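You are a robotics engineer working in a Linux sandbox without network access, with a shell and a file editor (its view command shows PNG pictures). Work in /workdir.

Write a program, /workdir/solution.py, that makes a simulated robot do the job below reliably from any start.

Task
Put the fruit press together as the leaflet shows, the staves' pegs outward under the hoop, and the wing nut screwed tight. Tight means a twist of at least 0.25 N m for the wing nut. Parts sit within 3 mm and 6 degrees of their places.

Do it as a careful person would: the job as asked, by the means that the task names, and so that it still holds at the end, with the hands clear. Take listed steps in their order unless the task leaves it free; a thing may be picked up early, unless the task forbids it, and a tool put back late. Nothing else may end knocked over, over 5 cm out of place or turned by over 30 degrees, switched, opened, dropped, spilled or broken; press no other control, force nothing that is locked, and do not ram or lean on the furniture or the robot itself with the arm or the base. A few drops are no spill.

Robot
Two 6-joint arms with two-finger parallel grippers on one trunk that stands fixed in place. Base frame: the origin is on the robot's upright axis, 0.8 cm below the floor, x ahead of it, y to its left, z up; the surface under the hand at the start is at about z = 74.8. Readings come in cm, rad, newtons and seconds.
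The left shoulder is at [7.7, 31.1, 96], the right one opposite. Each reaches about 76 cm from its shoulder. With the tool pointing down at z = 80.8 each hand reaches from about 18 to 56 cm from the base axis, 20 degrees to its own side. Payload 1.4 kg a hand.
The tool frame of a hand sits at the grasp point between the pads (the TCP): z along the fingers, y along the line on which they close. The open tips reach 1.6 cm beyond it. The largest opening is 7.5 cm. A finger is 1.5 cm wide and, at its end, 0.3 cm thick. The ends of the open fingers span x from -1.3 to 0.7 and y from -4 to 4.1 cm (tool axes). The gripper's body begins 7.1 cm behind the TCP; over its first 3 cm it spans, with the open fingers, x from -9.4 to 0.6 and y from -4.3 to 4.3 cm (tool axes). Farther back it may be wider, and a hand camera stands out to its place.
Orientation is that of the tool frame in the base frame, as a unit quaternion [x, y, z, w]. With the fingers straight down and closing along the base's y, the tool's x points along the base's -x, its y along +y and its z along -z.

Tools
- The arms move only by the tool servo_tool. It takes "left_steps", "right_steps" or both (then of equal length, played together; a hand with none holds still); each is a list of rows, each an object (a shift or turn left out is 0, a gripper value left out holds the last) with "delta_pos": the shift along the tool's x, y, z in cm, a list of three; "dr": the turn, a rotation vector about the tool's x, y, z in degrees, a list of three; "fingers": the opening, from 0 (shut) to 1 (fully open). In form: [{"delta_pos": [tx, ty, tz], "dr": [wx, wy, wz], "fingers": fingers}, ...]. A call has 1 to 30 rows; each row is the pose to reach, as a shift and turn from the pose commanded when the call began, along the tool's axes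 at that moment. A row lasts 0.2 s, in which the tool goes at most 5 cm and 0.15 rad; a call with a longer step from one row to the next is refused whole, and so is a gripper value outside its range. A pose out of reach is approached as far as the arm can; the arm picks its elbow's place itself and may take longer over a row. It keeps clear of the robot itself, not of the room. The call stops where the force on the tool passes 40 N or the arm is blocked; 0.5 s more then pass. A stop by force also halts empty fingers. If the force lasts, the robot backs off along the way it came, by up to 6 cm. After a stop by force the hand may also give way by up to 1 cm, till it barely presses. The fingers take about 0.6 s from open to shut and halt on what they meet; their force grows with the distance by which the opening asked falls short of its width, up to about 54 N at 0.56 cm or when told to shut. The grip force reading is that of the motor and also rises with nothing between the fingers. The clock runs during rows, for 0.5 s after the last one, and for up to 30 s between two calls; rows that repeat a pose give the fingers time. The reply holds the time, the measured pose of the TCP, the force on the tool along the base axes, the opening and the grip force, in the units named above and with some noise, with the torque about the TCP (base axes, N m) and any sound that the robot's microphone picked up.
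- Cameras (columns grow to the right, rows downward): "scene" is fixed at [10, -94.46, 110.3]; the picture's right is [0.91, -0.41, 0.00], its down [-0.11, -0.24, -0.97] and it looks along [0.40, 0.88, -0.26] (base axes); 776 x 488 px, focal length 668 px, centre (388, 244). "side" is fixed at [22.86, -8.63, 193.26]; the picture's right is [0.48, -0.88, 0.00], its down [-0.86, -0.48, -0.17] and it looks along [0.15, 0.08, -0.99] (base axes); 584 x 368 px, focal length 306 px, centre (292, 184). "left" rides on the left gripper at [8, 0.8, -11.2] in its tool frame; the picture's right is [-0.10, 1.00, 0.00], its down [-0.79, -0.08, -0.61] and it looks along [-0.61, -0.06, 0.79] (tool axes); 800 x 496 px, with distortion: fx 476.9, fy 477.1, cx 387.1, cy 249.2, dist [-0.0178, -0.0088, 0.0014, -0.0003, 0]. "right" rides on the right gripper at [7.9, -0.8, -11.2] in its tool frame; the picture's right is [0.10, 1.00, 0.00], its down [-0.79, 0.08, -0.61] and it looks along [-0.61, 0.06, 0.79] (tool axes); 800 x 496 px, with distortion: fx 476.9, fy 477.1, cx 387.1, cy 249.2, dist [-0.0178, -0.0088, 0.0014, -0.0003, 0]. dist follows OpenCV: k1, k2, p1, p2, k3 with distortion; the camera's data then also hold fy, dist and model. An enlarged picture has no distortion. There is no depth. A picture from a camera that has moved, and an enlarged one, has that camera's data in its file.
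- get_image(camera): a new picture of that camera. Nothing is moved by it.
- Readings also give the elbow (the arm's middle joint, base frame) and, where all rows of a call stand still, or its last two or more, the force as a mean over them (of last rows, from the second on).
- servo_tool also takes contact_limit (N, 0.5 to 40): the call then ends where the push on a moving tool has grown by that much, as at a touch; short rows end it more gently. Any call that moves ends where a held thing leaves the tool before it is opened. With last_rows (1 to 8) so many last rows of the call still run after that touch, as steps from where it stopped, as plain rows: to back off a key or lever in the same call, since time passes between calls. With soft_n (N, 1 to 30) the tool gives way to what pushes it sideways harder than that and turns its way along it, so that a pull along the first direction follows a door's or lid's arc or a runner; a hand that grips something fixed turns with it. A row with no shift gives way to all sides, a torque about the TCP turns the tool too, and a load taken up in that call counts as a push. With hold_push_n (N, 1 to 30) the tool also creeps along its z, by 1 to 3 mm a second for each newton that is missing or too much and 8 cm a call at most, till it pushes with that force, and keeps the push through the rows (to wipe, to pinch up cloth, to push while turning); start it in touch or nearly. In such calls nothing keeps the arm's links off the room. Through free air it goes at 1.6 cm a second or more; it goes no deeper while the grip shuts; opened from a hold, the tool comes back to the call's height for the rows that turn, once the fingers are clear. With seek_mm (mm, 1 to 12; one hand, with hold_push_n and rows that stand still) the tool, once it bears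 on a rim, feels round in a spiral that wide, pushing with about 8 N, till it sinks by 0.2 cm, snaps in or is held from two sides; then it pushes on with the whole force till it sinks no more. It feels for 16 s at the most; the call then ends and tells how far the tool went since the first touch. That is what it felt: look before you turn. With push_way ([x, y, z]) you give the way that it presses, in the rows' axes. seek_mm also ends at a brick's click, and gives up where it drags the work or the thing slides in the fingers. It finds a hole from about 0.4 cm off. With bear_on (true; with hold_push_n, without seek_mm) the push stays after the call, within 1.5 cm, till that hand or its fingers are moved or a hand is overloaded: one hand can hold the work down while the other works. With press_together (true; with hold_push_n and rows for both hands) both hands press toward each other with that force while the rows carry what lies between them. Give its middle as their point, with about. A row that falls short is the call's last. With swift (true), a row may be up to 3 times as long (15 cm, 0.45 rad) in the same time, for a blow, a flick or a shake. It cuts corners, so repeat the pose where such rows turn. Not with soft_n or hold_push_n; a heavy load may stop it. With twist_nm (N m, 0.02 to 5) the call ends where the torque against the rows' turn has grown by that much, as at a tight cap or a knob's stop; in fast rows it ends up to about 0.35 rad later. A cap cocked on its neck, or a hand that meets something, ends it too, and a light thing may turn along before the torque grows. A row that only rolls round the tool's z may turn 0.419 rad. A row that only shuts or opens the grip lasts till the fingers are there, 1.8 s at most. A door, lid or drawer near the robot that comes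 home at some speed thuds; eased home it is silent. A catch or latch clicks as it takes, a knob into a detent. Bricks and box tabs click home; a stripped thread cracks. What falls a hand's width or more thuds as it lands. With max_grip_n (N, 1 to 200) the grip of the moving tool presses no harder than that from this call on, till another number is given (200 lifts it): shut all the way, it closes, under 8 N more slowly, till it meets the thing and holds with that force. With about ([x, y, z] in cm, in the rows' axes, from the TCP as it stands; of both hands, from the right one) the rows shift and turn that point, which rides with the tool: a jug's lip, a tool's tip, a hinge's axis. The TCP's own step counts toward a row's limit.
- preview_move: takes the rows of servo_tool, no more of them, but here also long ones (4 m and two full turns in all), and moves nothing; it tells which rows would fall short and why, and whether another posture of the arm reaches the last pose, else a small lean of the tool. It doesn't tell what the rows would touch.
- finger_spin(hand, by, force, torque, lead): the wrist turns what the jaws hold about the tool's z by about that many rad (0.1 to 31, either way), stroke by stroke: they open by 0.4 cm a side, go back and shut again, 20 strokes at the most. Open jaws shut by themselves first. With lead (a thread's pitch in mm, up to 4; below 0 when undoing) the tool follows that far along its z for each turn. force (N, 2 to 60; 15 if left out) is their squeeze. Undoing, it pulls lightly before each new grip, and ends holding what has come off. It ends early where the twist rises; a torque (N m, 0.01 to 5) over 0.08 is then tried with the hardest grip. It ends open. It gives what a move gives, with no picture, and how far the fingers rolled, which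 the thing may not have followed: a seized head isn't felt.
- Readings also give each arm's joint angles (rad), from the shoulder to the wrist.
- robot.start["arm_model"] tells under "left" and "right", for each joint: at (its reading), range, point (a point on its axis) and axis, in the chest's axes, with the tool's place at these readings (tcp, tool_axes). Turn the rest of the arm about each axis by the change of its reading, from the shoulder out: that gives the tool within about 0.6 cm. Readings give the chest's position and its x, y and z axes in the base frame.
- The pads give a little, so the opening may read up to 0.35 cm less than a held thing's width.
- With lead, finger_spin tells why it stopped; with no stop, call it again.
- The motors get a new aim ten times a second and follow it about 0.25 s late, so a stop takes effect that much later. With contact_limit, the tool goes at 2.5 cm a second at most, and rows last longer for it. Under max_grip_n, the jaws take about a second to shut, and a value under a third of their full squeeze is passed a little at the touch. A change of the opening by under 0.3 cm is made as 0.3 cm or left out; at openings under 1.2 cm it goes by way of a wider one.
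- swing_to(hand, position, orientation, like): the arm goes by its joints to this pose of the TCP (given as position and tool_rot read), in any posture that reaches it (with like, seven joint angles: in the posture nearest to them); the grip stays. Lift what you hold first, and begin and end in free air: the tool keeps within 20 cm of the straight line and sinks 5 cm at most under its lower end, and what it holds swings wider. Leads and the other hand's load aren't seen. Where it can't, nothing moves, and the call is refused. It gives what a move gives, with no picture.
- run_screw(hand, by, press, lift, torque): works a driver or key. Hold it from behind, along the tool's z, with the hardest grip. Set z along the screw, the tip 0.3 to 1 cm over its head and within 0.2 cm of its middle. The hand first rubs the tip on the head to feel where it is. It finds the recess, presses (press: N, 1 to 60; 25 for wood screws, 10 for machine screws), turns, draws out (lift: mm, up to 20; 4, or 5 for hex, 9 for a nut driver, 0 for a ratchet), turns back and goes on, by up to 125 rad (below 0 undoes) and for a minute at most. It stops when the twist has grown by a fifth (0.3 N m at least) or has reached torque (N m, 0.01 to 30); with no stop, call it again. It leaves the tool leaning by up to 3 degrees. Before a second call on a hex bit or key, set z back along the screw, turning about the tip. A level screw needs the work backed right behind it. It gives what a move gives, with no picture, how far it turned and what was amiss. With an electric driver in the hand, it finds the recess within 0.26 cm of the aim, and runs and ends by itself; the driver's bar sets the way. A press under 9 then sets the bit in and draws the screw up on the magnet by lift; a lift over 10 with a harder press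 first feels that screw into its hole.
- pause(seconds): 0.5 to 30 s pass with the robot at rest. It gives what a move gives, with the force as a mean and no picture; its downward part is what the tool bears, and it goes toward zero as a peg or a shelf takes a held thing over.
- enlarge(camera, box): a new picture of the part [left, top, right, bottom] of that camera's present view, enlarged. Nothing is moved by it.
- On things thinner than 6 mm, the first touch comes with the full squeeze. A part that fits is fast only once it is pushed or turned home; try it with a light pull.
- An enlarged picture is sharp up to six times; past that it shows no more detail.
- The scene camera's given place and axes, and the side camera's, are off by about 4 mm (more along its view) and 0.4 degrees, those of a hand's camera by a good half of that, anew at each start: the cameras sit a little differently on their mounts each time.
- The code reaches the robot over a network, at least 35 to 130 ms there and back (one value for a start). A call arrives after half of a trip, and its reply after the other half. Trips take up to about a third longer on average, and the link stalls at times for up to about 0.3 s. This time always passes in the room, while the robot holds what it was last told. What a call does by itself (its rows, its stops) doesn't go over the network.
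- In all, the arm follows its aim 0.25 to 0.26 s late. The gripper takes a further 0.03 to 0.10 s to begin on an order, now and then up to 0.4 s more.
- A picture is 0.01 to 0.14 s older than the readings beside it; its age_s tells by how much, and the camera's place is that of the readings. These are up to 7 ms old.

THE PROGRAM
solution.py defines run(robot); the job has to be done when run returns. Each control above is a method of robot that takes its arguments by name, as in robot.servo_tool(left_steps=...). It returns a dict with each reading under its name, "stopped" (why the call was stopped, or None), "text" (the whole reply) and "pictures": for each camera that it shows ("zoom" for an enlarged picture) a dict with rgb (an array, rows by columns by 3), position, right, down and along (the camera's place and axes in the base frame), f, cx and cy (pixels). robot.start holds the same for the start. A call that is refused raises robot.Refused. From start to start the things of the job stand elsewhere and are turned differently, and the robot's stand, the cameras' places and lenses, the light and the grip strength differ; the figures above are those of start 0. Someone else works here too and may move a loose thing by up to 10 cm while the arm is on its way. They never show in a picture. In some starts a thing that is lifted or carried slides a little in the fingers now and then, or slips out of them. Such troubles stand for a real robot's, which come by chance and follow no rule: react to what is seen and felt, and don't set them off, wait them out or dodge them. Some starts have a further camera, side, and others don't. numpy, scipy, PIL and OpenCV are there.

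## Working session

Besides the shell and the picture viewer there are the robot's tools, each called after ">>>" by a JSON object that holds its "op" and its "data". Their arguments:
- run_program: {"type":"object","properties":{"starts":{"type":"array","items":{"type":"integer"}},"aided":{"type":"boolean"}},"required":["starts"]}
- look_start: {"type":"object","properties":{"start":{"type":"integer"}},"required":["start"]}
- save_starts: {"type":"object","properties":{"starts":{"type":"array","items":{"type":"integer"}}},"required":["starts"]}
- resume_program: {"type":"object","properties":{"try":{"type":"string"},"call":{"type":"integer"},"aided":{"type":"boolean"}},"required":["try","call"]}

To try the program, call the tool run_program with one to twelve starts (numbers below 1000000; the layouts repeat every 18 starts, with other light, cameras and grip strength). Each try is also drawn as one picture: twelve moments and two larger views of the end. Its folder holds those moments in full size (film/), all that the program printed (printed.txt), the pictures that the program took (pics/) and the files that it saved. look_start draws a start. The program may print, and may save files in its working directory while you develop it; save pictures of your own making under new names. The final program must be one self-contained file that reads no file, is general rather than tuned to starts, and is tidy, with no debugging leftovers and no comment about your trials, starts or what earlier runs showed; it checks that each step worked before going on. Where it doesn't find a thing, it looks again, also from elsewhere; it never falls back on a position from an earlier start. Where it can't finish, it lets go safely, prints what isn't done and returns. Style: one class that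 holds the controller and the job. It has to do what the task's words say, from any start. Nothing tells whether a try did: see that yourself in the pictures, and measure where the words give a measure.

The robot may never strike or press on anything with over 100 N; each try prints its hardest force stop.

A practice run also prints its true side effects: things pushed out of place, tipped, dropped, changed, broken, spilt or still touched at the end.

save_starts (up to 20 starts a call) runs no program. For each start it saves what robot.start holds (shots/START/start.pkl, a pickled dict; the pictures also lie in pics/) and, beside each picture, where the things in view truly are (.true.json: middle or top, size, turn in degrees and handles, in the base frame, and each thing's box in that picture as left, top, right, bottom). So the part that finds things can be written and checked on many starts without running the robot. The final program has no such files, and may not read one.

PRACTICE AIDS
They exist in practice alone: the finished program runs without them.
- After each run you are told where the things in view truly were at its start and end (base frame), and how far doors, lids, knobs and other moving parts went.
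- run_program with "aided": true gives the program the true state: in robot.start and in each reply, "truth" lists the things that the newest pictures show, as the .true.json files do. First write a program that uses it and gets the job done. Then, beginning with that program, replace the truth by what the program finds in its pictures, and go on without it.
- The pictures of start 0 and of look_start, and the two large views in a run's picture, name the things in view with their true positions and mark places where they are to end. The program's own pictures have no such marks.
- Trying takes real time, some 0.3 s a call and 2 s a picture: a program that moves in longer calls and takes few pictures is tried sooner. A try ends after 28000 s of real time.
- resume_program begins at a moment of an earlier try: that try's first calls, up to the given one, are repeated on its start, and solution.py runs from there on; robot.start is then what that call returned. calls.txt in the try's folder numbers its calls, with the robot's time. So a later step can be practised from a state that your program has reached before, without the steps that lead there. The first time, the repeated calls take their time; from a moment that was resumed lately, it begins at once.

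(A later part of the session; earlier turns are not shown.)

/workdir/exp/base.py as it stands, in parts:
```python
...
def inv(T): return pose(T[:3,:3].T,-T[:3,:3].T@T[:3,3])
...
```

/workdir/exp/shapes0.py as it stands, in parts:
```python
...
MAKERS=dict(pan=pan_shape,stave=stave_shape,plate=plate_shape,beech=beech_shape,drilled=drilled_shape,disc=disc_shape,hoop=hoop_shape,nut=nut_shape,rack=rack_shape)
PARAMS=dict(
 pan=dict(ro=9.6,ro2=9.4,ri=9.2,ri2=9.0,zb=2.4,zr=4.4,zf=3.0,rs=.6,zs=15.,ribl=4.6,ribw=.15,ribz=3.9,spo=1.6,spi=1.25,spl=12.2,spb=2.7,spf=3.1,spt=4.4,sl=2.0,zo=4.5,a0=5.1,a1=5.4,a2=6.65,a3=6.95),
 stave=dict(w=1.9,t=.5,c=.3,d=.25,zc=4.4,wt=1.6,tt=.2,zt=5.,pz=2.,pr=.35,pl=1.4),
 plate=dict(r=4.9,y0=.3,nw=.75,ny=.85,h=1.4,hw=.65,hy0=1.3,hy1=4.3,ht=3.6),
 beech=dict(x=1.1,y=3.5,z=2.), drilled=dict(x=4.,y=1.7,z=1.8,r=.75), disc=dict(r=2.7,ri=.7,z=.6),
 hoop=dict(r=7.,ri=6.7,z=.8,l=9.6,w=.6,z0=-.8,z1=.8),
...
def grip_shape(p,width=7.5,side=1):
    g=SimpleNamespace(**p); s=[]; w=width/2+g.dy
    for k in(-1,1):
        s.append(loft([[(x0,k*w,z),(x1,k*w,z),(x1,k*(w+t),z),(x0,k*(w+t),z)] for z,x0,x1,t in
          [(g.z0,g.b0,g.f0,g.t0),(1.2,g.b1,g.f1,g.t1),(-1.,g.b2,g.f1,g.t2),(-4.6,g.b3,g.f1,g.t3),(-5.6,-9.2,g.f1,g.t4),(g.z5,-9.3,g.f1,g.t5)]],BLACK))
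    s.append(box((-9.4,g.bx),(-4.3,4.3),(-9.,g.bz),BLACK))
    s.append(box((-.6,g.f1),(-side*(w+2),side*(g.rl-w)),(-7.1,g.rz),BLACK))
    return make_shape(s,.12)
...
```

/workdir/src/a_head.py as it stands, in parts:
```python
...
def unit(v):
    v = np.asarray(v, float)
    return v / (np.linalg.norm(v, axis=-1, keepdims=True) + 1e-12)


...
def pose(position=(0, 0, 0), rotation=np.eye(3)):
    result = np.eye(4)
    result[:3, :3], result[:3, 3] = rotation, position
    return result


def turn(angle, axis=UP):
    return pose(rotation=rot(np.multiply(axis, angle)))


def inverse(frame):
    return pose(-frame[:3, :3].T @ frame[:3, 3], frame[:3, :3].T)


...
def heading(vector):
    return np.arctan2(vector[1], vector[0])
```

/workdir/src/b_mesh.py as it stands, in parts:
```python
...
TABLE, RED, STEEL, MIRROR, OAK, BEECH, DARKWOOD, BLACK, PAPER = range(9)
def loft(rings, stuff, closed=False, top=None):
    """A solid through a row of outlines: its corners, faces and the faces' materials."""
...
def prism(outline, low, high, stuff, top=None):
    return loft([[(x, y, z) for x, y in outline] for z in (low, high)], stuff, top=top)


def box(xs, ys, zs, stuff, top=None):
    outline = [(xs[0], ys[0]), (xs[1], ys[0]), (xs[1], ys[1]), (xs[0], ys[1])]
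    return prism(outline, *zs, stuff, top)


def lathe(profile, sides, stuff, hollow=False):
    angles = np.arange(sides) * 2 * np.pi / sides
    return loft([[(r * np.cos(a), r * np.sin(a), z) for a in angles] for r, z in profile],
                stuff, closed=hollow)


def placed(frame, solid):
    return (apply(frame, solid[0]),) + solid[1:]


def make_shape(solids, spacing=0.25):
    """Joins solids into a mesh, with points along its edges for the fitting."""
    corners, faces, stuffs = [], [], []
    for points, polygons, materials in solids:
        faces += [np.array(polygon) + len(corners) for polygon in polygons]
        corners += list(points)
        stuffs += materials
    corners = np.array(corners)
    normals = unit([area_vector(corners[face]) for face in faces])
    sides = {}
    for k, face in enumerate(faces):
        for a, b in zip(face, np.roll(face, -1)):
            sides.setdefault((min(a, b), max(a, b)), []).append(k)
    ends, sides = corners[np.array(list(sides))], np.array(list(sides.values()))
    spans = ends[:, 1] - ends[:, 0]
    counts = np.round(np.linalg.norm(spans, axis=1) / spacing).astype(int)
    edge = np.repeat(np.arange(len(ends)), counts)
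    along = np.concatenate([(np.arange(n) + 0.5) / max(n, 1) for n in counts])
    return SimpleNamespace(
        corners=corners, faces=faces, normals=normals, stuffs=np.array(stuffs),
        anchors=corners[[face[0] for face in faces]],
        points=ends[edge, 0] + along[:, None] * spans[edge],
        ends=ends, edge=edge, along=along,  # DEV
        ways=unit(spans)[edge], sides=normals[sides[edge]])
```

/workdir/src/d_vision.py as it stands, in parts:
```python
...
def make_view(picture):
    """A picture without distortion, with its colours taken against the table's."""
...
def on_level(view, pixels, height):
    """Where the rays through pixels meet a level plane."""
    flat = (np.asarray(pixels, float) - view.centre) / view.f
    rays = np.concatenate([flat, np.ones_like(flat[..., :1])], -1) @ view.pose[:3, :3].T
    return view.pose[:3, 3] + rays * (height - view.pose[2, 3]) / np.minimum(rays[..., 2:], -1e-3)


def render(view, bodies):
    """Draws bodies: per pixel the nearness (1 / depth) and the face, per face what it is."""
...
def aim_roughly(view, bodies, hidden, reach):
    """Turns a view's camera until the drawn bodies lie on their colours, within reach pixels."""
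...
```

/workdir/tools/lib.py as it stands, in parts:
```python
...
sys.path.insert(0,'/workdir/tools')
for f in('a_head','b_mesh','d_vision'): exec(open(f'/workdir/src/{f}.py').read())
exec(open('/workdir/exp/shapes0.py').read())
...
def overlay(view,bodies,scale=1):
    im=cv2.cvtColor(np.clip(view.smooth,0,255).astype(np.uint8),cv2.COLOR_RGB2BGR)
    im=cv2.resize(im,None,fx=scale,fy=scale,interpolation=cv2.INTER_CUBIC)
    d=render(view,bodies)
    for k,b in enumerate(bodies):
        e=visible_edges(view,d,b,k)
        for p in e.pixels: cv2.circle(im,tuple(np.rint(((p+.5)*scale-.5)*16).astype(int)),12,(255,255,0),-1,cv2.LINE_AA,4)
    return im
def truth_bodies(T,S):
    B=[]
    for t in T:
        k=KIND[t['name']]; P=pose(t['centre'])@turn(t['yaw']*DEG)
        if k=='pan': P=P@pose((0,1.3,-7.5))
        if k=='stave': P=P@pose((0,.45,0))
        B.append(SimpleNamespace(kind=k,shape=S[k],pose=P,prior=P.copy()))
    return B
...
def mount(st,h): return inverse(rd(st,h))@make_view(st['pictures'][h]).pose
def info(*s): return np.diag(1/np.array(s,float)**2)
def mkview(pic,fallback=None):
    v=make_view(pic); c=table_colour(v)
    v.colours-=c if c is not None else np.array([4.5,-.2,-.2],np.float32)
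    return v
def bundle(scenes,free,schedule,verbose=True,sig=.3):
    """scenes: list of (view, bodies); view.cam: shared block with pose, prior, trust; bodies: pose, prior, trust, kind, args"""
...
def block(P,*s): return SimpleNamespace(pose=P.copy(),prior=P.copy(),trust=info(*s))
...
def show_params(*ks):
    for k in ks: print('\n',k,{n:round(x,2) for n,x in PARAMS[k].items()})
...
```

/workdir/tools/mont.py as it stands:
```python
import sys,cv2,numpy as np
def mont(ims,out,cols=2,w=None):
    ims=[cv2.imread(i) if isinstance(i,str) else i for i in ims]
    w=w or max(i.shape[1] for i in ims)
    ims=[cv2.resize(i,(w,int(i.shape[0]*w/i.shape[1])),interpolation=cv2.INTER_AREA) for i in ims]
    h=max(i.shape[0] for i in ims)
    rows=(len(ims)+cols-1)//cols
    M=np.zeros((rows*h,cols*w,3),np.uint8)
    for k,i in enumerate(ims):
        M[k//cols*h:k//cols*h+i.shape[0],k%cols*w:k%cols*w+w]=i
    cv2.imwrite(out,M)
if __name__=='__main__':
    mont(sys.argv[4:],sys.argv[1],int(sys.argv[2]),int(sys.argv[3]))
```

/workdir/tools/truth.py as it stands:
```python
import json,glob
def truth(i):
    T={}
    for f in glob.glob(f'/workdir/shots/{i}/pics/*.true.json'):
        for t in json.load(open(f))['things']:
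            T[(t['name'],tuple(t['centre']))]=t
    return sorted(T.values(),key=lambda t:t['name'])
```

View /workdir/tmp/m.jpg

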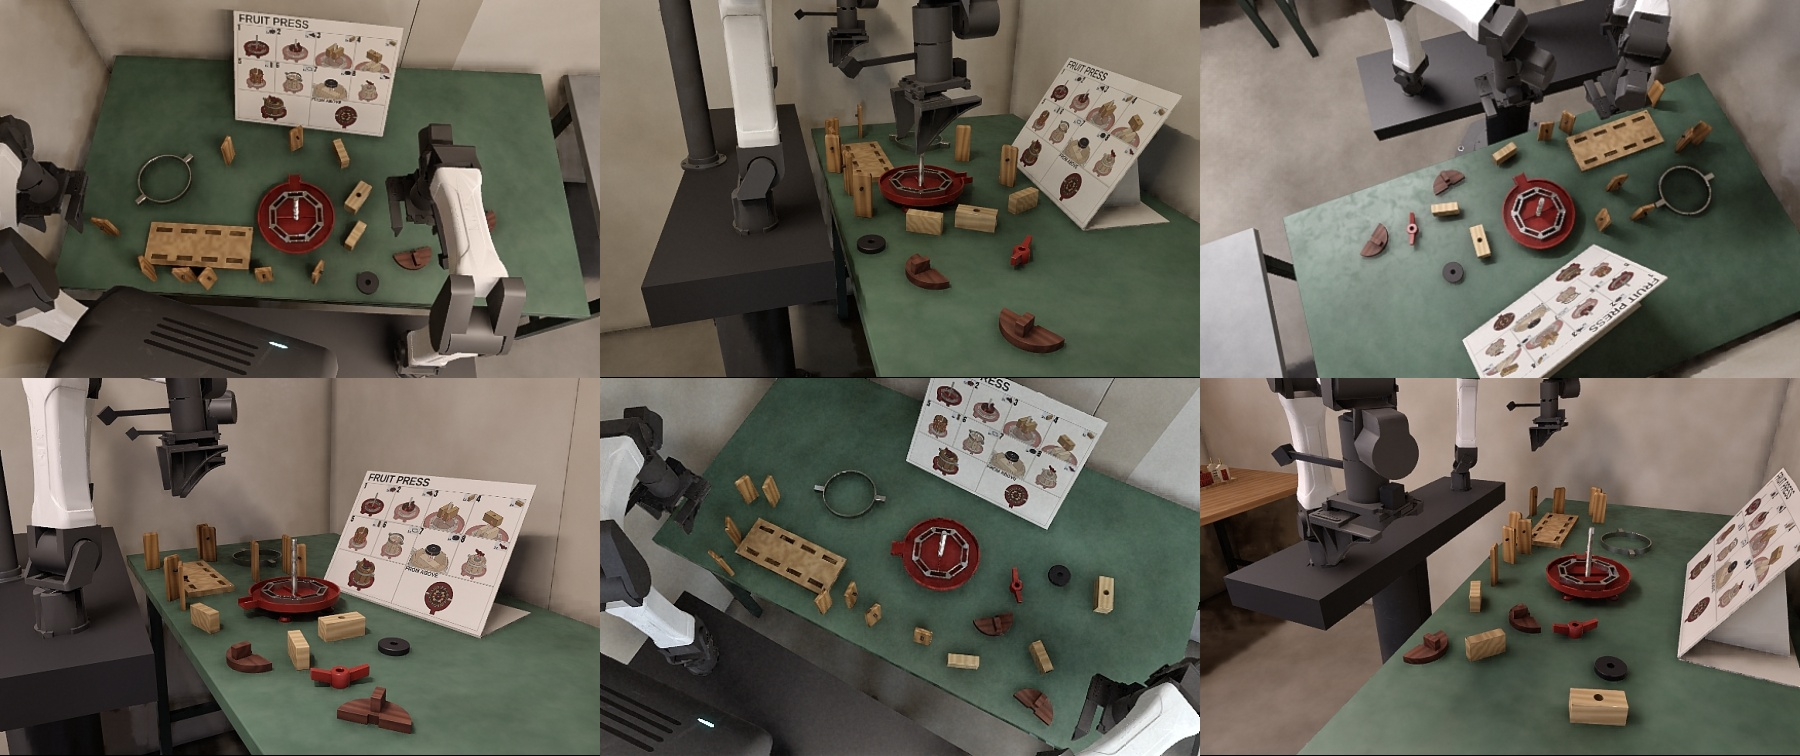

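```bash
cd /workdir && cat > tmp/tri.py <<'E'
from lib import *
def V(i): 
    st=pickle.load(open(f'shots/{i}/start.pkl','rb')); return {k:make_view(p) for k,p in st['pictures'].items()},st
def ray(v,p,off):
    s=v.size[1]/600; px=(np.array(p)-off)*s
    return v.pose[:3,3],unit(v.pose[:3,:3]@np.r_[(px-v.centre)/v.f,1])
def tri(*rs):
    A=sum(np.eye(3)-np.outer(d,d) for o,d in rs); b=sum((np.eye(3)-np.outer(d,d))@o for o,d in rs); return np.linalg.solve(A,b).round(1)
def lev(r,z): return (r[0]+r[1]*(z-r[0][2])/r[1][2]).round(1)
from truth import truth
for i,so,co,pts in((9,(1200,0),(0,378),dict(BL=((1597,245),(328,578)),TL=((1667,277),(366,471)),BR=((1463,338),(481,636)))),
  (15,(600,378),(1200,378),dict(BR=((1048,529),(1679,655)),TR=((1106,424),(1784,468)))),
  (4,(0,0),(600,0),dict(TL=((233,10),(1069,58)),TR=((404,27),(1180,93)),BR=((384,136),(1084,229)),BL=((235,121),(1015,167))))):
    v,st=V(i); pan=[t for t in truth(i) if t['name']=='press pan'][0]['centre']; z=pan[2]-7.5
    print(i,'pan',pan,'table',z,{k:tri(ray(v['side'],a,so),ray(v['scene'],b,co)) for k,(a,b) in pts.items()})
    if i==9:
        for zz in(84,85,86): print(zz,[lev(ray(v['side'],p,so),zz) for p in((1375,132),(1358,58))])
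        print('rack',[lev(ray(v['side'],p,so),z+1.8) for p in((1566,140),(1648,111),(1663,139),(1581,171))],'table',[lev(ray(v['side'],p,so),z) for p in((1284,217),(1699,73))])
    if i==4:
        for zz in(84,85,86): print(zz,[lev(ray(v['scene'],p,co),zz) for p in((806,272),(643,287),(795,104))])
        print('rack',[lev(ray(v['side'],p,so),z+1.8) for p in((151,222),(253,228),(249,269),(144,263))],'table',[lev(ray(v['side'],p,so),z) for p in((115,55),(538,74),(590,314),(47,288))])
    if i==15:
        for zz in(84,85,86): print(zz,[lev(ray(v['scene'],p,co),zz) for p in((1283,595),(1223,578),(1505,482))])
# nut
st,log=pickle.load(open('runs/009_start9/log.pkl','rb'))
def nut_shape(p):
    g=SimpleNamespace(**p)
    wing=loft([[(x,-w,b),(x,w,b),(x,w,t),(x,-w,t)] for x,w,b,t in((1.2,g.w0,g.b0,g.t0),(g.x1,g.w1,g.b1,g.t1))],RED)
    return make_shape([lathe([(g.ri,0),(g.r,0),(g.r,g.z-g.c),(g.r-g.d,g.z),(g.ri,g.z)],24,RED,True),wing,placed(turn(np.pi),wing)],.2)
MAKERS['nut']=nut_shape; PARAMS['nut']=dict(ri=.65,r=1.4,z=2.6,c=.25,d=.25,w0=.55,w1=.42,b0=.7,t0=2.3,x1=4.45,b1=1.5,t1=3.1)
S={k:MAKERS[k](PARAMS[k]) for k in MAKERS}
B=truth_bodies(truth(9),S); z=[b for b in B if b.kind=='pan'][0].pose[2,3]
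for b in B: b.trust=info(.05,.05,.03,1e-4,1e-4,.006)
sc=[]
for r in log[3:6]+[log[1]]:
    name,pic=list(r['pictures'].items())[0]; v=mkview(pic)
    if name=='right':
        g=SimpleNamespace(kind='grip',args=(7.49,1),rel=inverse(mount(st,name))); g.shape=grip_shape(PARAMS['grip'],*g.args); g.pose=v.pose@g.rel
        v.cam=block(v.pose,1,1,1,.06,.06,.06); aim_roughly(v,B,render(v,[g]).face_at>0,90); v.cam.pose=v.pose; sc.append((v,B+[g]))
    else: v.cam=block(v.pose,.4,.4,.4,.007,.007,.007); v.zoom=2.5; aim_roughly(v,B,np.zeros(v.size,bool),90); v.cam.pose=v.pose; sc.append((v,B[:]))
bundle(sc,{},[(24,14)]*4+[(14,7)]*4+[(8,3)]*3)
v=sc[1][0]; c=on_level(v,[375,163],z+2.6); w=on_level(v,[356,228],z+3.1)
P=pose([*c[:2],z])@turn(heading(w-c)); nut=SimpleNamespace(kind='nut',pose=P,prior=P.copy(),trust=info(1,1,.02,1e-4,1e-4,.2))
for v,b in sc: b.append(nut)
bundle(sc,{},[(14,7)]*4)
bundle(sc,{'nut':list(PARAMS['nut'])},[(8,3)]*5+[(5,1.5)]*5); show_params('nut')
mont([overlay(*s) for s in sc],'tmp/a.jpg',2,776)
E
./py tmp/tri.py
```

```text
9 pan [47.6, -7.5, 82.2] table 74.7 {'BL': array([62. ,  5.3, 74.9]), 'TL': array([75.1, 10.1, 99.4]), 'BR': array([ 73.8, -35.2,  74.2])}
84 [array([ 16.1, -42.8,  84. ]), array([ -8.6, -42.6,  84. ])]
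85 [array([ 16.7, -42.6,  85. ]), array([ -7.8, -42.4,  85. ])]
86 [array([ 17.3, -42.4,  86. ]), array([ -7. , -42.3,  86. ])]
rack [array([30.5,  7.9, 76.5]), array([28.8, 34.2, 76.5]), array([38.4, 34.6, 76.5]), array([40.7,  8.6, 76.5])] table [array([ 28.8, -73.3,  74.7]), array([20.4, 55.6, 74.7])]
15 pan [54.5, -0.3, 82.4] table 74.9 {'BR': array([ 75.5, -21.9,  75.6]), 'TR': array([ 82.9, -21.4, 109. ])}
84 [array([  7. , -43.2,  84. ]), array([ -9.5, -42.8,  84. ]), array([13.9, 48.1, 84. ])]
85 [array([  8.7, -44.4,  85. ]), array([ -7.5, -44. ,  85. ]), array([15.4, 44.6, 85. ])]
86 [array([ 10.3, -45.6,  86. ]), array([ -5.4, -45.2,  86. ]), array([16.8, 41. , 86. ])]
4 pan [41.9, -4.9, 82.0] table 74.5 {'TL': array([ 85.7,  12.6, 101.3]), 'TR': array([ 81.4, -29.4, 102. ]), 'BR': array([ 66.9, -28.6,  75.6]), 'BL': array([73.8, 14.5, 70.9])}
84 [array([ 12.3, -42.4,  84. ]), array([ -8.7, -40.4,  84. ]), array([16.6, 50.7, 84. ])]
85 [array([ 12.3, -43.9,  85. ]), array([ -8.2, -42. ,  85. ]), array([16.4, 46.7, 85. ])]
86 [array([ 12.2, -45.4,  86. ]), array([ -7.7, -43.5,  86. ]), array([16.3, 42.8, 86. ])]
rack [array([38.3, 31.7, 76.3]), array([37.9,  5.5, 76.3]), array([27.2,  5.6, 76.3]), array([27.5, 31.4, 76.3])] table [array([93.2, 53.5, 74.5]), array([ 91.9, -76.2,  74.5]), array([ 20.6, -76.3,  74.5]), array([20.7, 54.5, 74.5])]
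24 14 1754 0.768 6.433 | 24 14 1857 0.783 4.652 | 24 14 1878 0.782 4.347 | 24 14 1893 0.778 4.255 | 14 7 1897 0.757 2.746 | 14 7 1881 0.764 2.369 | 14 7 1889 0.764 2.337 | 14 7 1874 0.766 2.343 | 8 3 1888 0.729 1.299 | 8 3 1873 0.742 0.799 | 8 3 1876 0.743 0.778 | 14 7 2783 0.749 4.135 | 14 7 2793 0.767 2.632 | 14 7 2784 0.767 2.541 | 14 7 2781 0.77 2.527 | 8 3 2779 0.739 1.654 | 8 3 2888 0.755 0.923 | 8 3 2858 0.756 0.916 | 8 3 2854 0.756 0.925 | 8 3 2853 0.757 0.932 | 5 1.5 2854 0.735 0.735 | 5 1.5 2868 0.737 0.679 | 5 1.5 2825 0.74 0.659 | 5 1.5 2823 0.741 0.656 | 5 1.5 2828 0.741 0.655 | 
 nut {'ri': 0.63, 'r': 1.42, 'z': 2.32, 'c': 0.17, 'd': 0.09, 'w0': 0.6, 'w1': 0.43, 'b0': 0.56, 't0': 2.06, 'x1': 4.37, 'b1': 1.34, 't1': 2.86}
```

View /workdir/tmp/a.jpg

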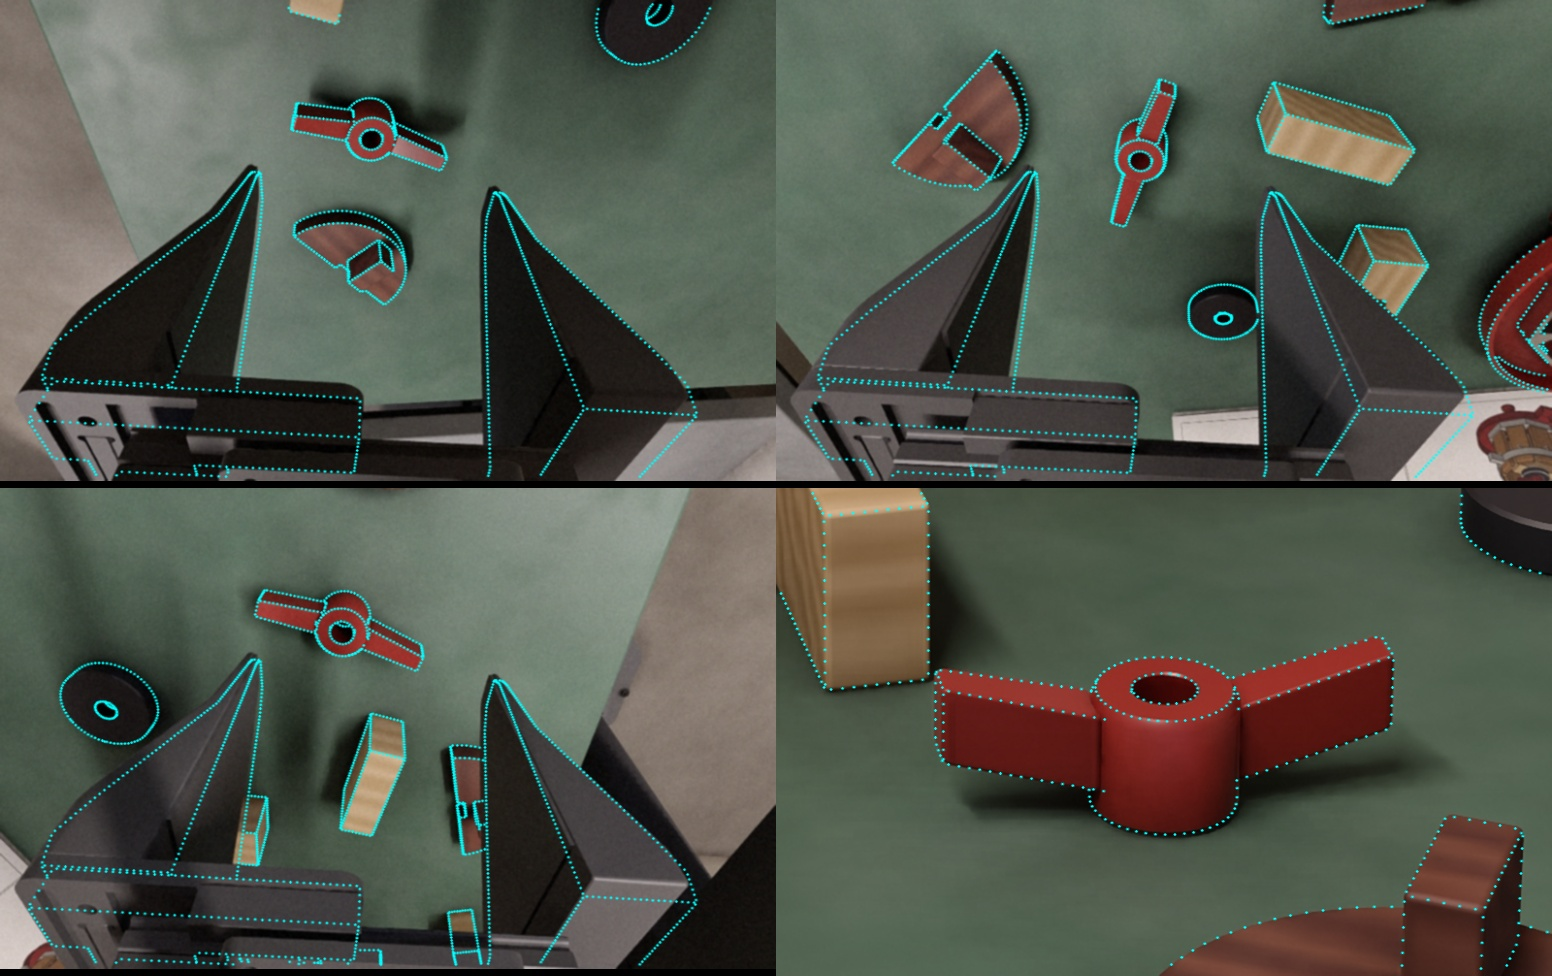

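```bash
cd /workdir && mkdir -p old && cp -r src old/src1 && sed -i 's#/workdir/src/{f}#/workdir/old/src1/{f}#' tools/lib.py && cat > src/a_head.py <<'E'
"""Assembles the fruit press as its leaflet shows.

Lengths are in cm and angles in rad. Poses are 4 x 4 matrices in the base frame, lifted so that
the table top is at z = 0. The parts are known by their shapes, whose edges are fitted to the
pictures; one Kalman filter keeps track of the parts, the cameras and the errors of the arms.
"""
import itertools
from types import SimpleNamespace

import cv2
import numpy as np
from scipy import ndimage
from scipy.spatial import ConvexHull
from scipy.spatial.transform import Rotation

X, Y, UP = np.eye(3)
DEG = np.pi / 180


# ---------------------------------------------------------------- poses

def length(vectors):
    return np.linalg.norm(vectors, axis=-1)


def unit(vectors):
    vectors = np.asarray(vectors, float)
    return vectors / (length(vectors)[..., None] + 1e-12)


def crossing(vector):
    """The matrix that takes the cross product with a vector."""
    x, y, z = vector
    return np.array([[0, -z, y], [z, 0, -x], [-y, x, 0]])


def rot(vector):
    return cv2.Rodrigues(np.array(vector, float))[0]


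def rotvec(matrix):
    return Rotation.from_matrix(matrix).as_rotvec()


def pose(position=(0, 0, 0), rotation=np.eye(3)):
    result = np.eye(4)
    result[:3, :3], result[:3, 3] = rotation, position
    return result


def turn(angle, axis=UP):
    return pose(rotation=rot(np.multiply(axis, angle)))


def facing(position, z, y):
    """The pose with this z axis whose y axis is nearest to y."""
    x = unit(np.cross(y, z))
    return pose(position, np.c_[x, np.cross(unit(z), x), unit(z)])


def inverse(frame):
    return np.linalg.inv(frame)


def apply(frame, points):
    return np.asarray(points, float) @ frame[:3, :3].T + frame[:3, 3]


def raised(frame, height):
    return pose(UP * height) @ frame


def nudged(frame, step):
    """The frame shifted by step[:3] and turned about its own origin by step[3:]."""
    return pose(frame[:3, 3] + step[:3], rot(step[3:]) @ frame[:3, :3])


def difference(frame, origin):
    """The step that nudges origin onto frame."""
    return np.r_[frame[:3, 3] - origin[:3, 3], rotvec(frame[:3, :3] @ origin[:3, :3].T)]


def lever(offset):
    """Turns the step of a frame into that of a point which rides on it at this offset."""
    result = np.eye(6)
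    result[:3, 3:] = -crossing(offset)
    return result


def apart(first, second):
    """Distance and angle between poses."""
    cosine = ((first[..., :3, :3] * second[..., :3, :3]).sum((-1, -2)) - 1) / 2
    return length(first[..., :3, 3] - second[..., :3, 3]), np.arccos(np.clip(cosine, -1, 1))


def heading(vector):
    return np.arctan2(vector[1], vector[0])


def circle(count):
    return np.arange(count) * 2 * np.pi / count


def level(angle):
    return np.array([np.cos(angle), np.sin(angle), 0])


def spread_out(points, gap):
    """Indices of some of the points, such that none is farther than gap from a chosen one."""
    chosen, distances = [], np.full(len(points), np.inf)
    while distances.max() > gap:
        chosen.append(distances.argmax())
        distances = np.minimum(distances, length(points - points[chosen[-1]]))
    return np.array(chosen)


E
python3 - <<'E'
s=open('/workdir/src/b_mesh.py').read()
s=s.replace("        ends=ends, edge=edge, along=along,  # DEV\n","        ends=ends, edge=edge, along=along,  # DEV\n").rstrip('\n').lstrip('\n')
s+='''


def block(xs, ys, zs, rounding=0, wall=np.inf):
    """An obstacle: a box whose upright edges may be rounded and which may be hollow."""
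    spans = np.array([xs, ys, zs], float)
    return np.r_[spans.mean(1), np.ptp(spans, axis=1) / 2, rounding, wall]


def column(radius, zs, wall=np.inf):
    return block((-radius, radius), (-radius, radius), zs, radius, wall)


def distance_to(blocks, points):
    """Signed distance from points to the nearest of some obstacles."""
    nearest = np.inf
    for *box_, rounding, wall in blocks:
        x, y, z = np.moveaxis(np.abs(points - box_[:3]) - box_[3:] + (rounding, rounding, 0), -1, 0)
        flat = corner_distance(x, y) - rounding
        nearest = np.minimum(nearest, corner_distance(np.maximum(flat, -flat - wall), z))
    return nearest


def corner_distance(a, b):
    return np.where((a > 0) & (b > 0), np.sqrt(a * a + b * b), np.maximum(a, b))


'''
open('/workdir/src/b_mesh.py','w').write(s)
E
cat > src/c_parts.py <<'E'
# ---------------------------------------------------------------- the things on the table

def both(size):
    return -size, size


def rectangle(x, y, z):
    return [(x, y, z), (-x, y, z), (-x, -y, z), (x, -y, z)]


def rest_poses(shape, twins):
    """The ways in which a shape can lie on the table, upright first; its origin is its middle."""
    planes, rests = ConvexHull(shape.corners).equations, []
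    for plane in sorted(planes, key=lambda plane: (plane[2] > -0.9999, -plane[3])):
        up, height = -plane[:3], -plane[3]
        steady = (planes[:, :3] @ (-up * height) + planes[:, 3]).max() < 1e-6
        if steady and all(rest[2, :3] @ twin[:3, :3] @ up < 0.97 for rest in rests for twin in twins):
            rests.append(raised(inverse(facing((0, 0, 0), up, Y if abs(up[1]) < 0.7 else X)), height))
    return rests


def make_kind(name, stuff, solids, blocks, pinches=(), twins=(), mass=0.0, spacing=0.25):
    """A kind of thing. A pinch is a point, the way that the jaws close, their gap and a cost."""
    shape, twins = make_shape(solids, spacing), np.array([np.eye(4), *twins])
    return SimpleNamespace(
        name=name, stuff=stuff, shape=shape, blocks=blocks, pinches=pinches, twins=twins, mass=mass,
        rests=rest_poses(shape, twins) if mass else [np.eye(4)], size=length(shape.corners).max(),
        outline=shape.points[spread_out(shape.points, 3 * spacing)])


FLIPS = [turn(np.pi, axis) for axis in (X, Y, UP)]
FLOOR, SLOT_TOP, SPINDLE_TOP = 3.0, 4.4, 15.0
PLATE_MIDDLE = np.array([0, 2.3, 0.95])


def pan_kind():
    solids = [lathe([(9.36, 2.52), (9.6, 4.16), (9.22, 4.16), (9.1, FLOOR)], 64, RED),
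              lathe([(0.6, FLOOR), (0.6, 14.82), (0.48, 14.94)], 16, STEEL),
              box(both(4.56), both(0.1), (FLOOR, 3.94), RED),
              box(both(1.65), (-12.15, -9.3), (2.52, 2.88), RED)]
    solids += [box((k * 1.36, k * 1.65), (-12.15, -9.3), (2.88, 3.91), RED) for k in (-1, 1)]
    corner = [(4.98, 1.92), (6.69, 1.92), (6.69, 2.77), (6.09, 3.37), (4.88, 2.16)]
    socket = [box(xs, both(1.92), (FLOOR, 4.35), MIRROR, STEEL) for xs in ((4.98, 5.31), (6.36, 6.69))]
    socket.append(prism(corner, FLOOR, 4.35, MIRROR, STEEL))
    solids += [placed(turn(angle), solid) for angle in circle(8) for solid in socket]
    blocks = [column(9.6, (0, FLOOR)), column(9.6, (0, 4.2), 0.4), column(7, (0, SLOT_TOP), 2),
              column(0.6, (0, SPINDLE_TOP)), block(both(1.65), (-12.2, -9.4), (2.5, 4))]
    return make_kind("pan", RED, solids, blocks, spacing=0.4)


def plate_kind():
    outline = [4.87 * level(angle)[:2] for angle in np.linspace(0.051, np.pi - 0.051, 25)]
    outline += [(-0.74, 0.25), (-0.74, 0.73), (0.74, 0.73), (0.74, 0.25)]
    handle = both(0.67), (1.36, 4.24), (1.37, 3.54)
    solids = [prism(outline, 0.03, 1.37, DARKWOOD), box(*handle, DARKWOOD)]
    blocks = [block(both(x), (0.25, y), (0, 1.4)) for x, y in ((4.8, 2.2), (4, 3.7), (2.6, 4.8))]
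    blocks = np.array(blocks + [block(*handle)]) - np.r_[PLATE_MIDDLE, np.zeros(5)]
    pinches = [((0, 0.6, 1.8), X, 1.4, 0)]
    return make_kind("half plate", DARKWOOD, [placed(pose(-PLATE_MIDDLE), s) for s in solids],
                     blocks, pinches, mass=0.04)


def beech_kind():
    pinches = [((0, y, z), X, 2.2, 0) for y in (-2.3, 0, 2.3) for z in (-1.3, 1.3)]
    pinches += [((x, 0, 0), UP, 4, 0) for x in (-0.3, 0.3)]
    return make_kind("beech block", BEECH, [box(both(1.07), both(3.46), both(1.94), BEECH)],
                     [block(both(1.1), both(3.5), both(2))], pinches, FLIPS, 0.045)


def drilled_kind():
    half = [0.68 * level(angle)[:2] for angle in np.linspace(np.pi / 2, -np.pi / 2, 11)]
    half += [(0, -1.68), (3.97, -1.68), (3.97, 1.68), (0, 1.68)]
    solids = [placed(turn(angle), prism(half, -1.75, 1.75, BEECH)) for angle in circle(2)]
    pinches = [((0, 0, z), Y, 3.4, 0) for z in (-0.6, 0.6)]
    pinches += [((x, y, 0), UP, 3.6, 0) for x in (-1.6, 1.6) for y in (-0.5, 0.5)]
    return make_kind("drilled block", BEECH, solids, [block(both(4), both(1.7), both(1.8))],
                     pinches, FLIPS, 0.065)


def stave_kind():
    solids = [loft([rectangle(1.89, 0.5, -4.96), rectangle(1.89, 0.5, 4.37),
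                    rectangle(1.65, 0.29, 4.92)], OAK),
              placed(pose((0, 0, 1.73), rot(X * np.pi / 2)),
                     lathe([(0.33, 0.5), (0.33, 1.32)], 12, BLACK))]
    blocks = [block(both(1.9), both(0.5), both(5)), block(both(0.33), (-1.35, 0), (1.4, 2.1))]
    pinches = [((0, 0, 3.5), Y, 1, 0), ((0, 0, 3.5), X, 3.8, 1.5), ((0, 0, 0), X, 3.8, 1.5)]
    return make_kind("stave", OAK, solids, blocks, pinches, mass=0.03)


def hoop_kind():
    lugs = [((k * 6.9, k * 9.57), both(0.68), both(0.76)) for k in (-1, 1)]
    solids = [lathe([(6.68, -0.78), (7.04, -0.78), (7.04, 0.78), (6.68, 0.78)], 64, MIRROR, True)]
    solids += [box(*lug, MIRROR, STEEL) for lug in lugs]
    blocks = [column(7.04, both(0.8), 0.36)] + [block(*lug) for lug in lugs]
    pinches = [((x, 0, z), Y, 1.4, 0) for x in (-8.4, 8.4) for z in (-0.25, 0.25)]
    return make_kind("hoop", MIRROR, solids, blocks, pinches, FLIPS, 0.2, 0.35)


def disc_kind():
    profile = [(0.64, -0.56), (2.69, -0.56), (2.69, 0.45), (2.59, 0.55), (0.64, 0.55)]
    twins = [turn(angle) @ flip for angle in circle(24) for flip in (np.eye(4), FLIPS[0])]
    return make_kind("disc", BLACK, [lathe(profile, 36, BLACK, True)], [column(2.7, both(0.6))],
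                     [((0, 0, 0.45), Y, 5.4, 0)], twins[1:], 0.19, 0.2)


def nut_kind():
    wing = loft([[(x, -y, low), (x, y, low), (x, y, low + 1.5), (x, -y, low + 1.5)]
                 for x, y, low in ((1.2, 0.59, -0.9), (4.37, 0.43, -0.11))], RED)
    hub = lathe([(0.63, -1.47), (1.41, -1.47), (1.41, 0.7), (1.3, 0.86), (0.63, 0.86)], 24, RED, True)
    blocks = [column(1.4, (-1.5, 0.9)), block(both(4.4), both(0.55), (-0.9, 1.4))]
    return make_kind("wing nut", RED, [hub, wing, placed(FLIPS[2], wing)], blocks,
                     [((0, 0, -0.1), Y, 2.8, 0)], FLIPS[2:], 0.12, 0.2)


def rack_kind():
    ys = [-5.2, -4.1, -2.9, 2.9, 4.1, 5.2]
    xs = [-13] + [6.2 * k + x for k in (-1.5, -0.5, 0.5, 1.5) for x in both(2)] + [13]
    solids = [box(both(13), ys[i:i + 2], (0, 1.8), OAK) for i in (0, 2, 4)]
    solids += [box(xs[j:j + 2], ys[i:i + 2], (0, 1.8), OAK) for i in (1, 3) for j in range(0, 10, 2)]
    solids.append(box(both(12), both(4.5), (0, 0.4), OAK))
    return make_kind("rack", OAK, solids, [block(both(13), both(5.2), (0, 1.8))], spacing=0.6)


def leaflet_kind():
    """The leaflet's board, with its origin in the middle of its lower edge."""
    board = both(21), (0, 30), (-0.4, 0)
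    kind = make_kind("leaflet", PAPER, [box(*board, PAPER)], [block(*board[:2], (-20, 0))], spacing=1)
    kind.rests = [raised(turn(60 * DEG, X), 0.4)]
    return kind


PAN, PLATE, BLOCK, DRILLED = pan_kind(), plate_kind(), beech_kind(), drilled_kind()
STAVE, HOOP, DISC, NUT = stave_kind(), hoop_kind(), disc_kind(), nut_kind()
RACK, LEAFLET = rack_kind(), leaflet_kind()


E
cat > src/e_arm.py <<'E'
# ---------------------------------------------------------------- arms

JOINTS = [0, 1, 3, 4, 5, 6]
FINGER_FRONT = 0.64
# Cuts through a finger: the tool's z, the x of the finger's back edge, and its thickness.
FINGER = np.array([(-6.3, -9.3, 2.23), (-5.6, -9.2, 2.42), (-4.6, -5.4, 2.06),
                   (-1.0, -2.79, 0.59), (1.2, -1.3, 0.24), (1.72, -0.61, 0.24)])
FULL_GAP = 7.5


def make_chain(model):
    """The joints of an arm in the chest's axes, and the rods that stand for its links."""
    points, axes = np.array(model["point"])[JOINTS], unit(np.array(model["axis"])[JOINTS])
    tool = pose(model["tcp"], Rotation.from_matrix(np.array(model["tool_axes"]).T).as_matrix())
    twists = np.zeros((6, 4, 4))
    for twist, point, axis in zip(twists, points, axes):
        twist[:3, :3], twist[:3, 3] = crossing(axis), np.cross(point, axis)
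    wrist = points[5] + axes[5] * (axes[5] @ (points[4] - points[5]))
    crook = points[2] + rot(-0.55 * axes[2]) @ unit(points[3] - points[2]) * 8
    rods = [(0, points[0] - UP * 4, points[1], 5.0), (1, points[1], points[2], 4.5),
            (2, points[2], crook, 4.5), (2, crook, points[3], 3.8),
            (3, points[3], points[4], 3.5), (3, wrist, 1.6 * points[4] - 0.6 * wrist, 3.6)]
    rods += [(5, apply(tool, start), apply(tool, end), radius) for start, end, radius in (
        ((-4.4, 0, -16), (-4.4, 0, -10), 3.6), ((-1, 0, -11.7), (7, 0, -11.7), 1.2),
        ((8.8, -0.8, -12.2), (8.8, 0.8, -12.2), 1.8))]
    return SimpleNamespace(points=points, axes=axes, tool=tool, twists=twists, wrist=wrist, rods=rods,
                           at=np.array(model["at"])[JOINTS], limits=np.array(model["range"])[JOINTS])


def link_moves(chain, joints):
    """How each link has moved from where the chain has it; for any number of postures."""
    angles = (joints - chain.at)[..., None, None]
    moves = np.eye(4) + np.sin(angles) * chain.twists \
        + (1 - np.cos(angles)) * (chain.twists @ chain.twists)
    for k in range(1, 6):
        moves[..., k, :, :] = moves[..., k - 1, :, :] @ moves[..., k, :, :]
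    return moves


def forward(chain, joints):
    return link_moves(chain, joints)[..., 5, :, :] @ chain.tool


def moved(moves, points):
    return np.einsum("...ij,...j->...i", moves[..., :3, :3], points) + moves[..., :3, 3]


def joint_lines(chain, moves):
    return moved(moves, chain.points), np.einsum("...ij,...j->...i", moves[..., :3, :3], chain.axes)


def jacobian(chain, joints):
    """The tool's step for a turn of each joint."""
    moves = link_moves(chain, joints)
    points, axes = joint_lines(chain, moves)
    return np.c_[np.cross(axes, apply(moves[5], chain.tool[:3, 3]) - points), axes].T


def weight_torques(chain, joints, weights=None):
    """Joint torques (N m) from weights (link, kg, point); by default from the arm's own."""
    if weights is None:
        middles = (chain.points[1:] + chain.points[:-1]) / 2
        weights = [(1, 1.47, middles[1]), (2, 0.98, middles[2]), (3, 0.47, middles[3]),
                   (4, 0.4, chain.points[5]), (5, 0.7, apply(chain.tool, (-4.4, 0, -10)))]
    moves = link_moves(chain, joints)
    points, axes = joint_lines(chain, moves)
    return sum(-0.0981 * mass * (np.arange(6) <= link)
               * np.cross(axes, moved(moves[..., [link], :, :], point) - points)[..., 2]
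               for link, mass, point in weights)


def angle_about(axis, start, end):
    """The angle about an axis that takes one vector to another."""
    along = (axis * start).sum(-1) * (axis * end).sum(-1)
    return np.arctan2((axis * np.cross(start, end)).sum(-1), (start * end).sum(-1) - along)


def turned(vectors, axis, angles):
    along = axis * (vectors @ axis)[..., None]
    return along + np.cos(angles)[..., None] * (vectors - along) \
        + np.sin(angles)[..., None] * np.cross(axis, vectors)


def backward(chain, tools):
    """The joint angles for any number of tool poses, whether within the limits or not."""
    points, axes, hinge = chain.points, chain.axes, chain.axes[1]
    move = tools @ inverse(chain.tool)
    wrist = moved(move, chain.wrist) - points[0]
    swing = angle_about(axes[0], chain.wrist - points[0], wrist)
    wrist, fifth, sixth = (turned(vector, axes[0], -swing) for vector in (
        wrist, move[..., :3, :3] @ axes[4], move[..., :3, :3] @ axes[5]))
    across = unit(np.cross(hinge, sixth)) * np.sign(axes[4] @ np.cross(hinge, axes[5]))
    pitch = angle_about(hinge, axes[4], across)
    reach = wrist + points[0] - points[1] - turned(chain.wrist - points[3], hinge, pitch)
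    upper, fore = points[2] - points[1], points[3] - points[2]
    cosine = (length(reach) ** 2 - upper @ upper - fore @ fore) / (2 * length(upper) * length(fore))
    elbow = np.arccos(np.clip(cosine, -1, 1)) - angle_about(hinge, upper, fore)
    shoulder = angle_about(hinge, upper + turned(fore, hinge, elbow), reach)
    return chain.at + np.stack([swing, shoulder, elbow, pitch - shoulder - elbow,
                                angle_about(across, turned(axes[5], hinge, pitch), sixth),
                                angle_about(sixth, across, fifth)], -1)


def slack(chain, joints):
    """How far postures are from the joints' limits and from a straight elbow."""
    room = np.minimum(joints - chain.limits[:, 0], chain.limits[:, 1] - joints).min(-1)
    return np.minimum(room, (joints[..., 2] - 0.5) / 2)


def gripper_shape(gap, side):
    inner = gap / 2 + 0.06
    solids = [loft([[(back, k * inner, z), (FINGER_FRONT, k * inner, z),
                     (FINGER_FRONT, k * (inner + thick), z), (back, k * (inner + thick), z)]
                    for z, back, thick in FINGER], BLACK) for k in (-1, 1)]
    solids += [box((-9.4, 0.1), both(4.3), (-9, -7.6), BLACK),
               box((-0.6, FINGER_FRONT), (side * (inner + 2), side * (inner - 3.39)),
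                   (-7.1, -6.35), BLACK)]
    return make_shape(solids, 0.12)


def finger_balls():
    """Balls (x, y, z, radius) that fill a finger whose pad is at y = 0."""
    balls = []
    for z in (1.5, 1.1, 0.6, 0, -0.7, -1.5, -2.4, -3.5, -4.7, -6):
        back, thick = (np.interp(z, FINGER[:, 0], FINGER[:, k]) for k in (1, 2))
        radius = thick / 2 + 0.03
        count = int((FINGER_FRONT - back) / (thick + 0.5)) + 2
        balls += [(x, radius, z, radius)
                  for x in np.linspace(back + 0.7 * radius, FINGER_FRONT - 0.7 * radius, count)]
    return np.array(balls)


FINGER_BALLS = finger_balls()
PALM_BALLS = [(x, y, -8.2, 1.7) for x in (-8.2, -4.4, -0.6) for y in (-3.2, -1.1, 1.1, 3.2)]


def arm_balls(chain, joints, gap):
    """Middles and radii of balls that fill an arm, in the chest's axes, for a list of postures."""
    finger = FINGER_BALLS + (0, gap / 2, 0, 0)
    hand = np.vstack([finger, finger * (1, -1, 1, 1), PALM_BALLS])
    groups = [(5, apply(chain.tool, hand[:, :3]), hand[:, 3])]
    for link, start, end, radius in chain.rods[1:]:
        count = int(length(end - start) / radius) + 2
        groups.append((link, np.linspace(start, end, count), np.full(count, radius)))
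    moves = link_moves(chain, joints).swapaxes(-1, -2)
    middles = [points @ moves[:, link, :3, :3] + moves[:, link, 3:, :3] for link, points, _ in groups]
    return np.concatenate(middles, 1), np.concatenate([radii for _, _, radii in groups])


E
cat > tools/dev.py <<'E'
import sys,os,pickle,json,time,glob
sys.path.insert(0,'/workdir/tools')
exec(compile(''.join(open(f).read() for f in sorted(glob.glob('/workdir/src/*.py'))),'/workdir/tmp/all.py','exec'))
open('/workdir/tmp/all.py','w').write(''.join(open(f).read() for f in sorted(glob.glob('/workdir/src/*.py'))))
from mont import mont
from truth import truth
np.set_printoptions(precision=3,suppress=True,linewidth=200)
KIND={'press pan':PAN,'oak stave':STAVE,'steel hoop':HOOP,'half plate':PLATE,'beech block':BLOCK,'drilled block':DRILLED,'iron disc':DISC}
def true_pose(t):
    P=pose(t['centre'])@turn(t['yaw']*DEG); k=KIND[t['name']]
    return P@pose((0,1.3,-7.5) if k is PAN else (0,.45,0) if k is STAVE else PLATE_MIDDLE-(0,2.6,1.8) if k is PLATE else (0,0,0))
def start(i): return pickle.load(open(f'/workdir/shots/{i}/start.pkl','rb'))
E
cat > tmp/t.py <<'E'
from dev import *
for k in(PAN,PLATE,BLOCK,DRILLED,STAVE,HOOP,DISC,NUT,RACK,LEAFLET): print(k.name,len(k.outline),[(r[2].round(2).tolist()) for r in k.rests])
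st=start(3)
for h in('left','right'):
    c=make_chain(st['arm_model'][h]); q=c.at+np.random.uniform(-.7,.7,(50000,6)); t=time.time(); T=forward(c,q); t1=time.time(); b=backward(c,T); print(np.abs(b-q).max(0),t1-t,time.time()-t1,np.abs(backward(c,T[0])-q[0]).max(),apart(forward(c,b),T)[0].max())
    print(weight_torques(c,c.at),arm_balls(c,q[:5],3)[0].shape)
E
./py tmp/t.py
```

```text
pan 184 [[0.0, 0.0, 1.0, 0.0]]
half plate 70 [[0.0, 0.0, 1.0, 0.92], [0.0, 0.89, -0.46, 2.02], [0.0, 1.0, 0.0, 2.05], [0.06, -1.0, 0.0, 2.56], [0.0, -0.96, -0.28, 2.59], [0.0, 0.0, -1.0, 2.59], [0.46, 0.0, -0.89, 2.61], [-0.46, 0.0, -0.89, 2.61]]
beech block 40 [[0.0, 0.0, 1.0, 1.94], [1.0, 0.0, 0.0, 1.07], [0.0, 1.0, 0.0, 3.46]]
drilled block 67 [[0.0, 0.0, 1.0, 1.75], [0.0, 1.0, -0.0, 1.68], [1.0, 0.0, 0.0, 3.97]]
stave 54 [[0.0, 0.0, 1.0, 4.96], [0.0, -1.0, 0.0, 0.5], [0.0, 0.99, 0.13, 1.13], [-1.0, 0.0, 0.0, 1.89], [1.0, 0.0, 0.0, 1.89], [0.0, 0.0, -1.0, 4.92]]
hoop 75 [[0.0, 0.0, 1.0, 0.78], [0.34, -0.94, 0.0, 7.03], [-0.05, -1.0, 0.0, 7.03], [-0.6, 0.8, 0.0, 7.03], [1.0, 0.0, 0.0, 9.57]]
disc 97 [[0.0, 0.0, 1.0, 0.56], [-0.97, 0.26, 0.0, 2.68]]
wing nut 96 [[0.0, 0.0, 1.0, 1.47], [0.0, 0.0, -1.0, 1.39], [0.13, 0.99, 0.0, 1.4], [0.13, -0.99, 0.0, 1.4], [0.0, 0.52, -0.85, 1.41], [-0.09, -0.82, -0.56, 1.55], [1.0, 0.0, 0.0, 4.37]]
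rack 88 [[0.0, 0.0, 1.0, 0.0]]
leaflet 33 [[0.0, 0.87, 0.5, 0.4]]
[0.037 0.005 0.007 0.016 0.025 0.031] 0.12160801887512207 0.040491342544555664 5.1244680702722256e-05 0.008167853828008435
[ 0.     7.227  5.206  0.11  -0.01   0.   ] (5, 132, 3)
[3.186 0.291 0.063 3.613 1.325 3.272] 0.07505440711975098 0.039914608001708984 0.00029912013327815234 0.005400552399079207
[ 0.     6.057  5.155  0.059 -0.004  0.   ] (5, 132, 3)
```

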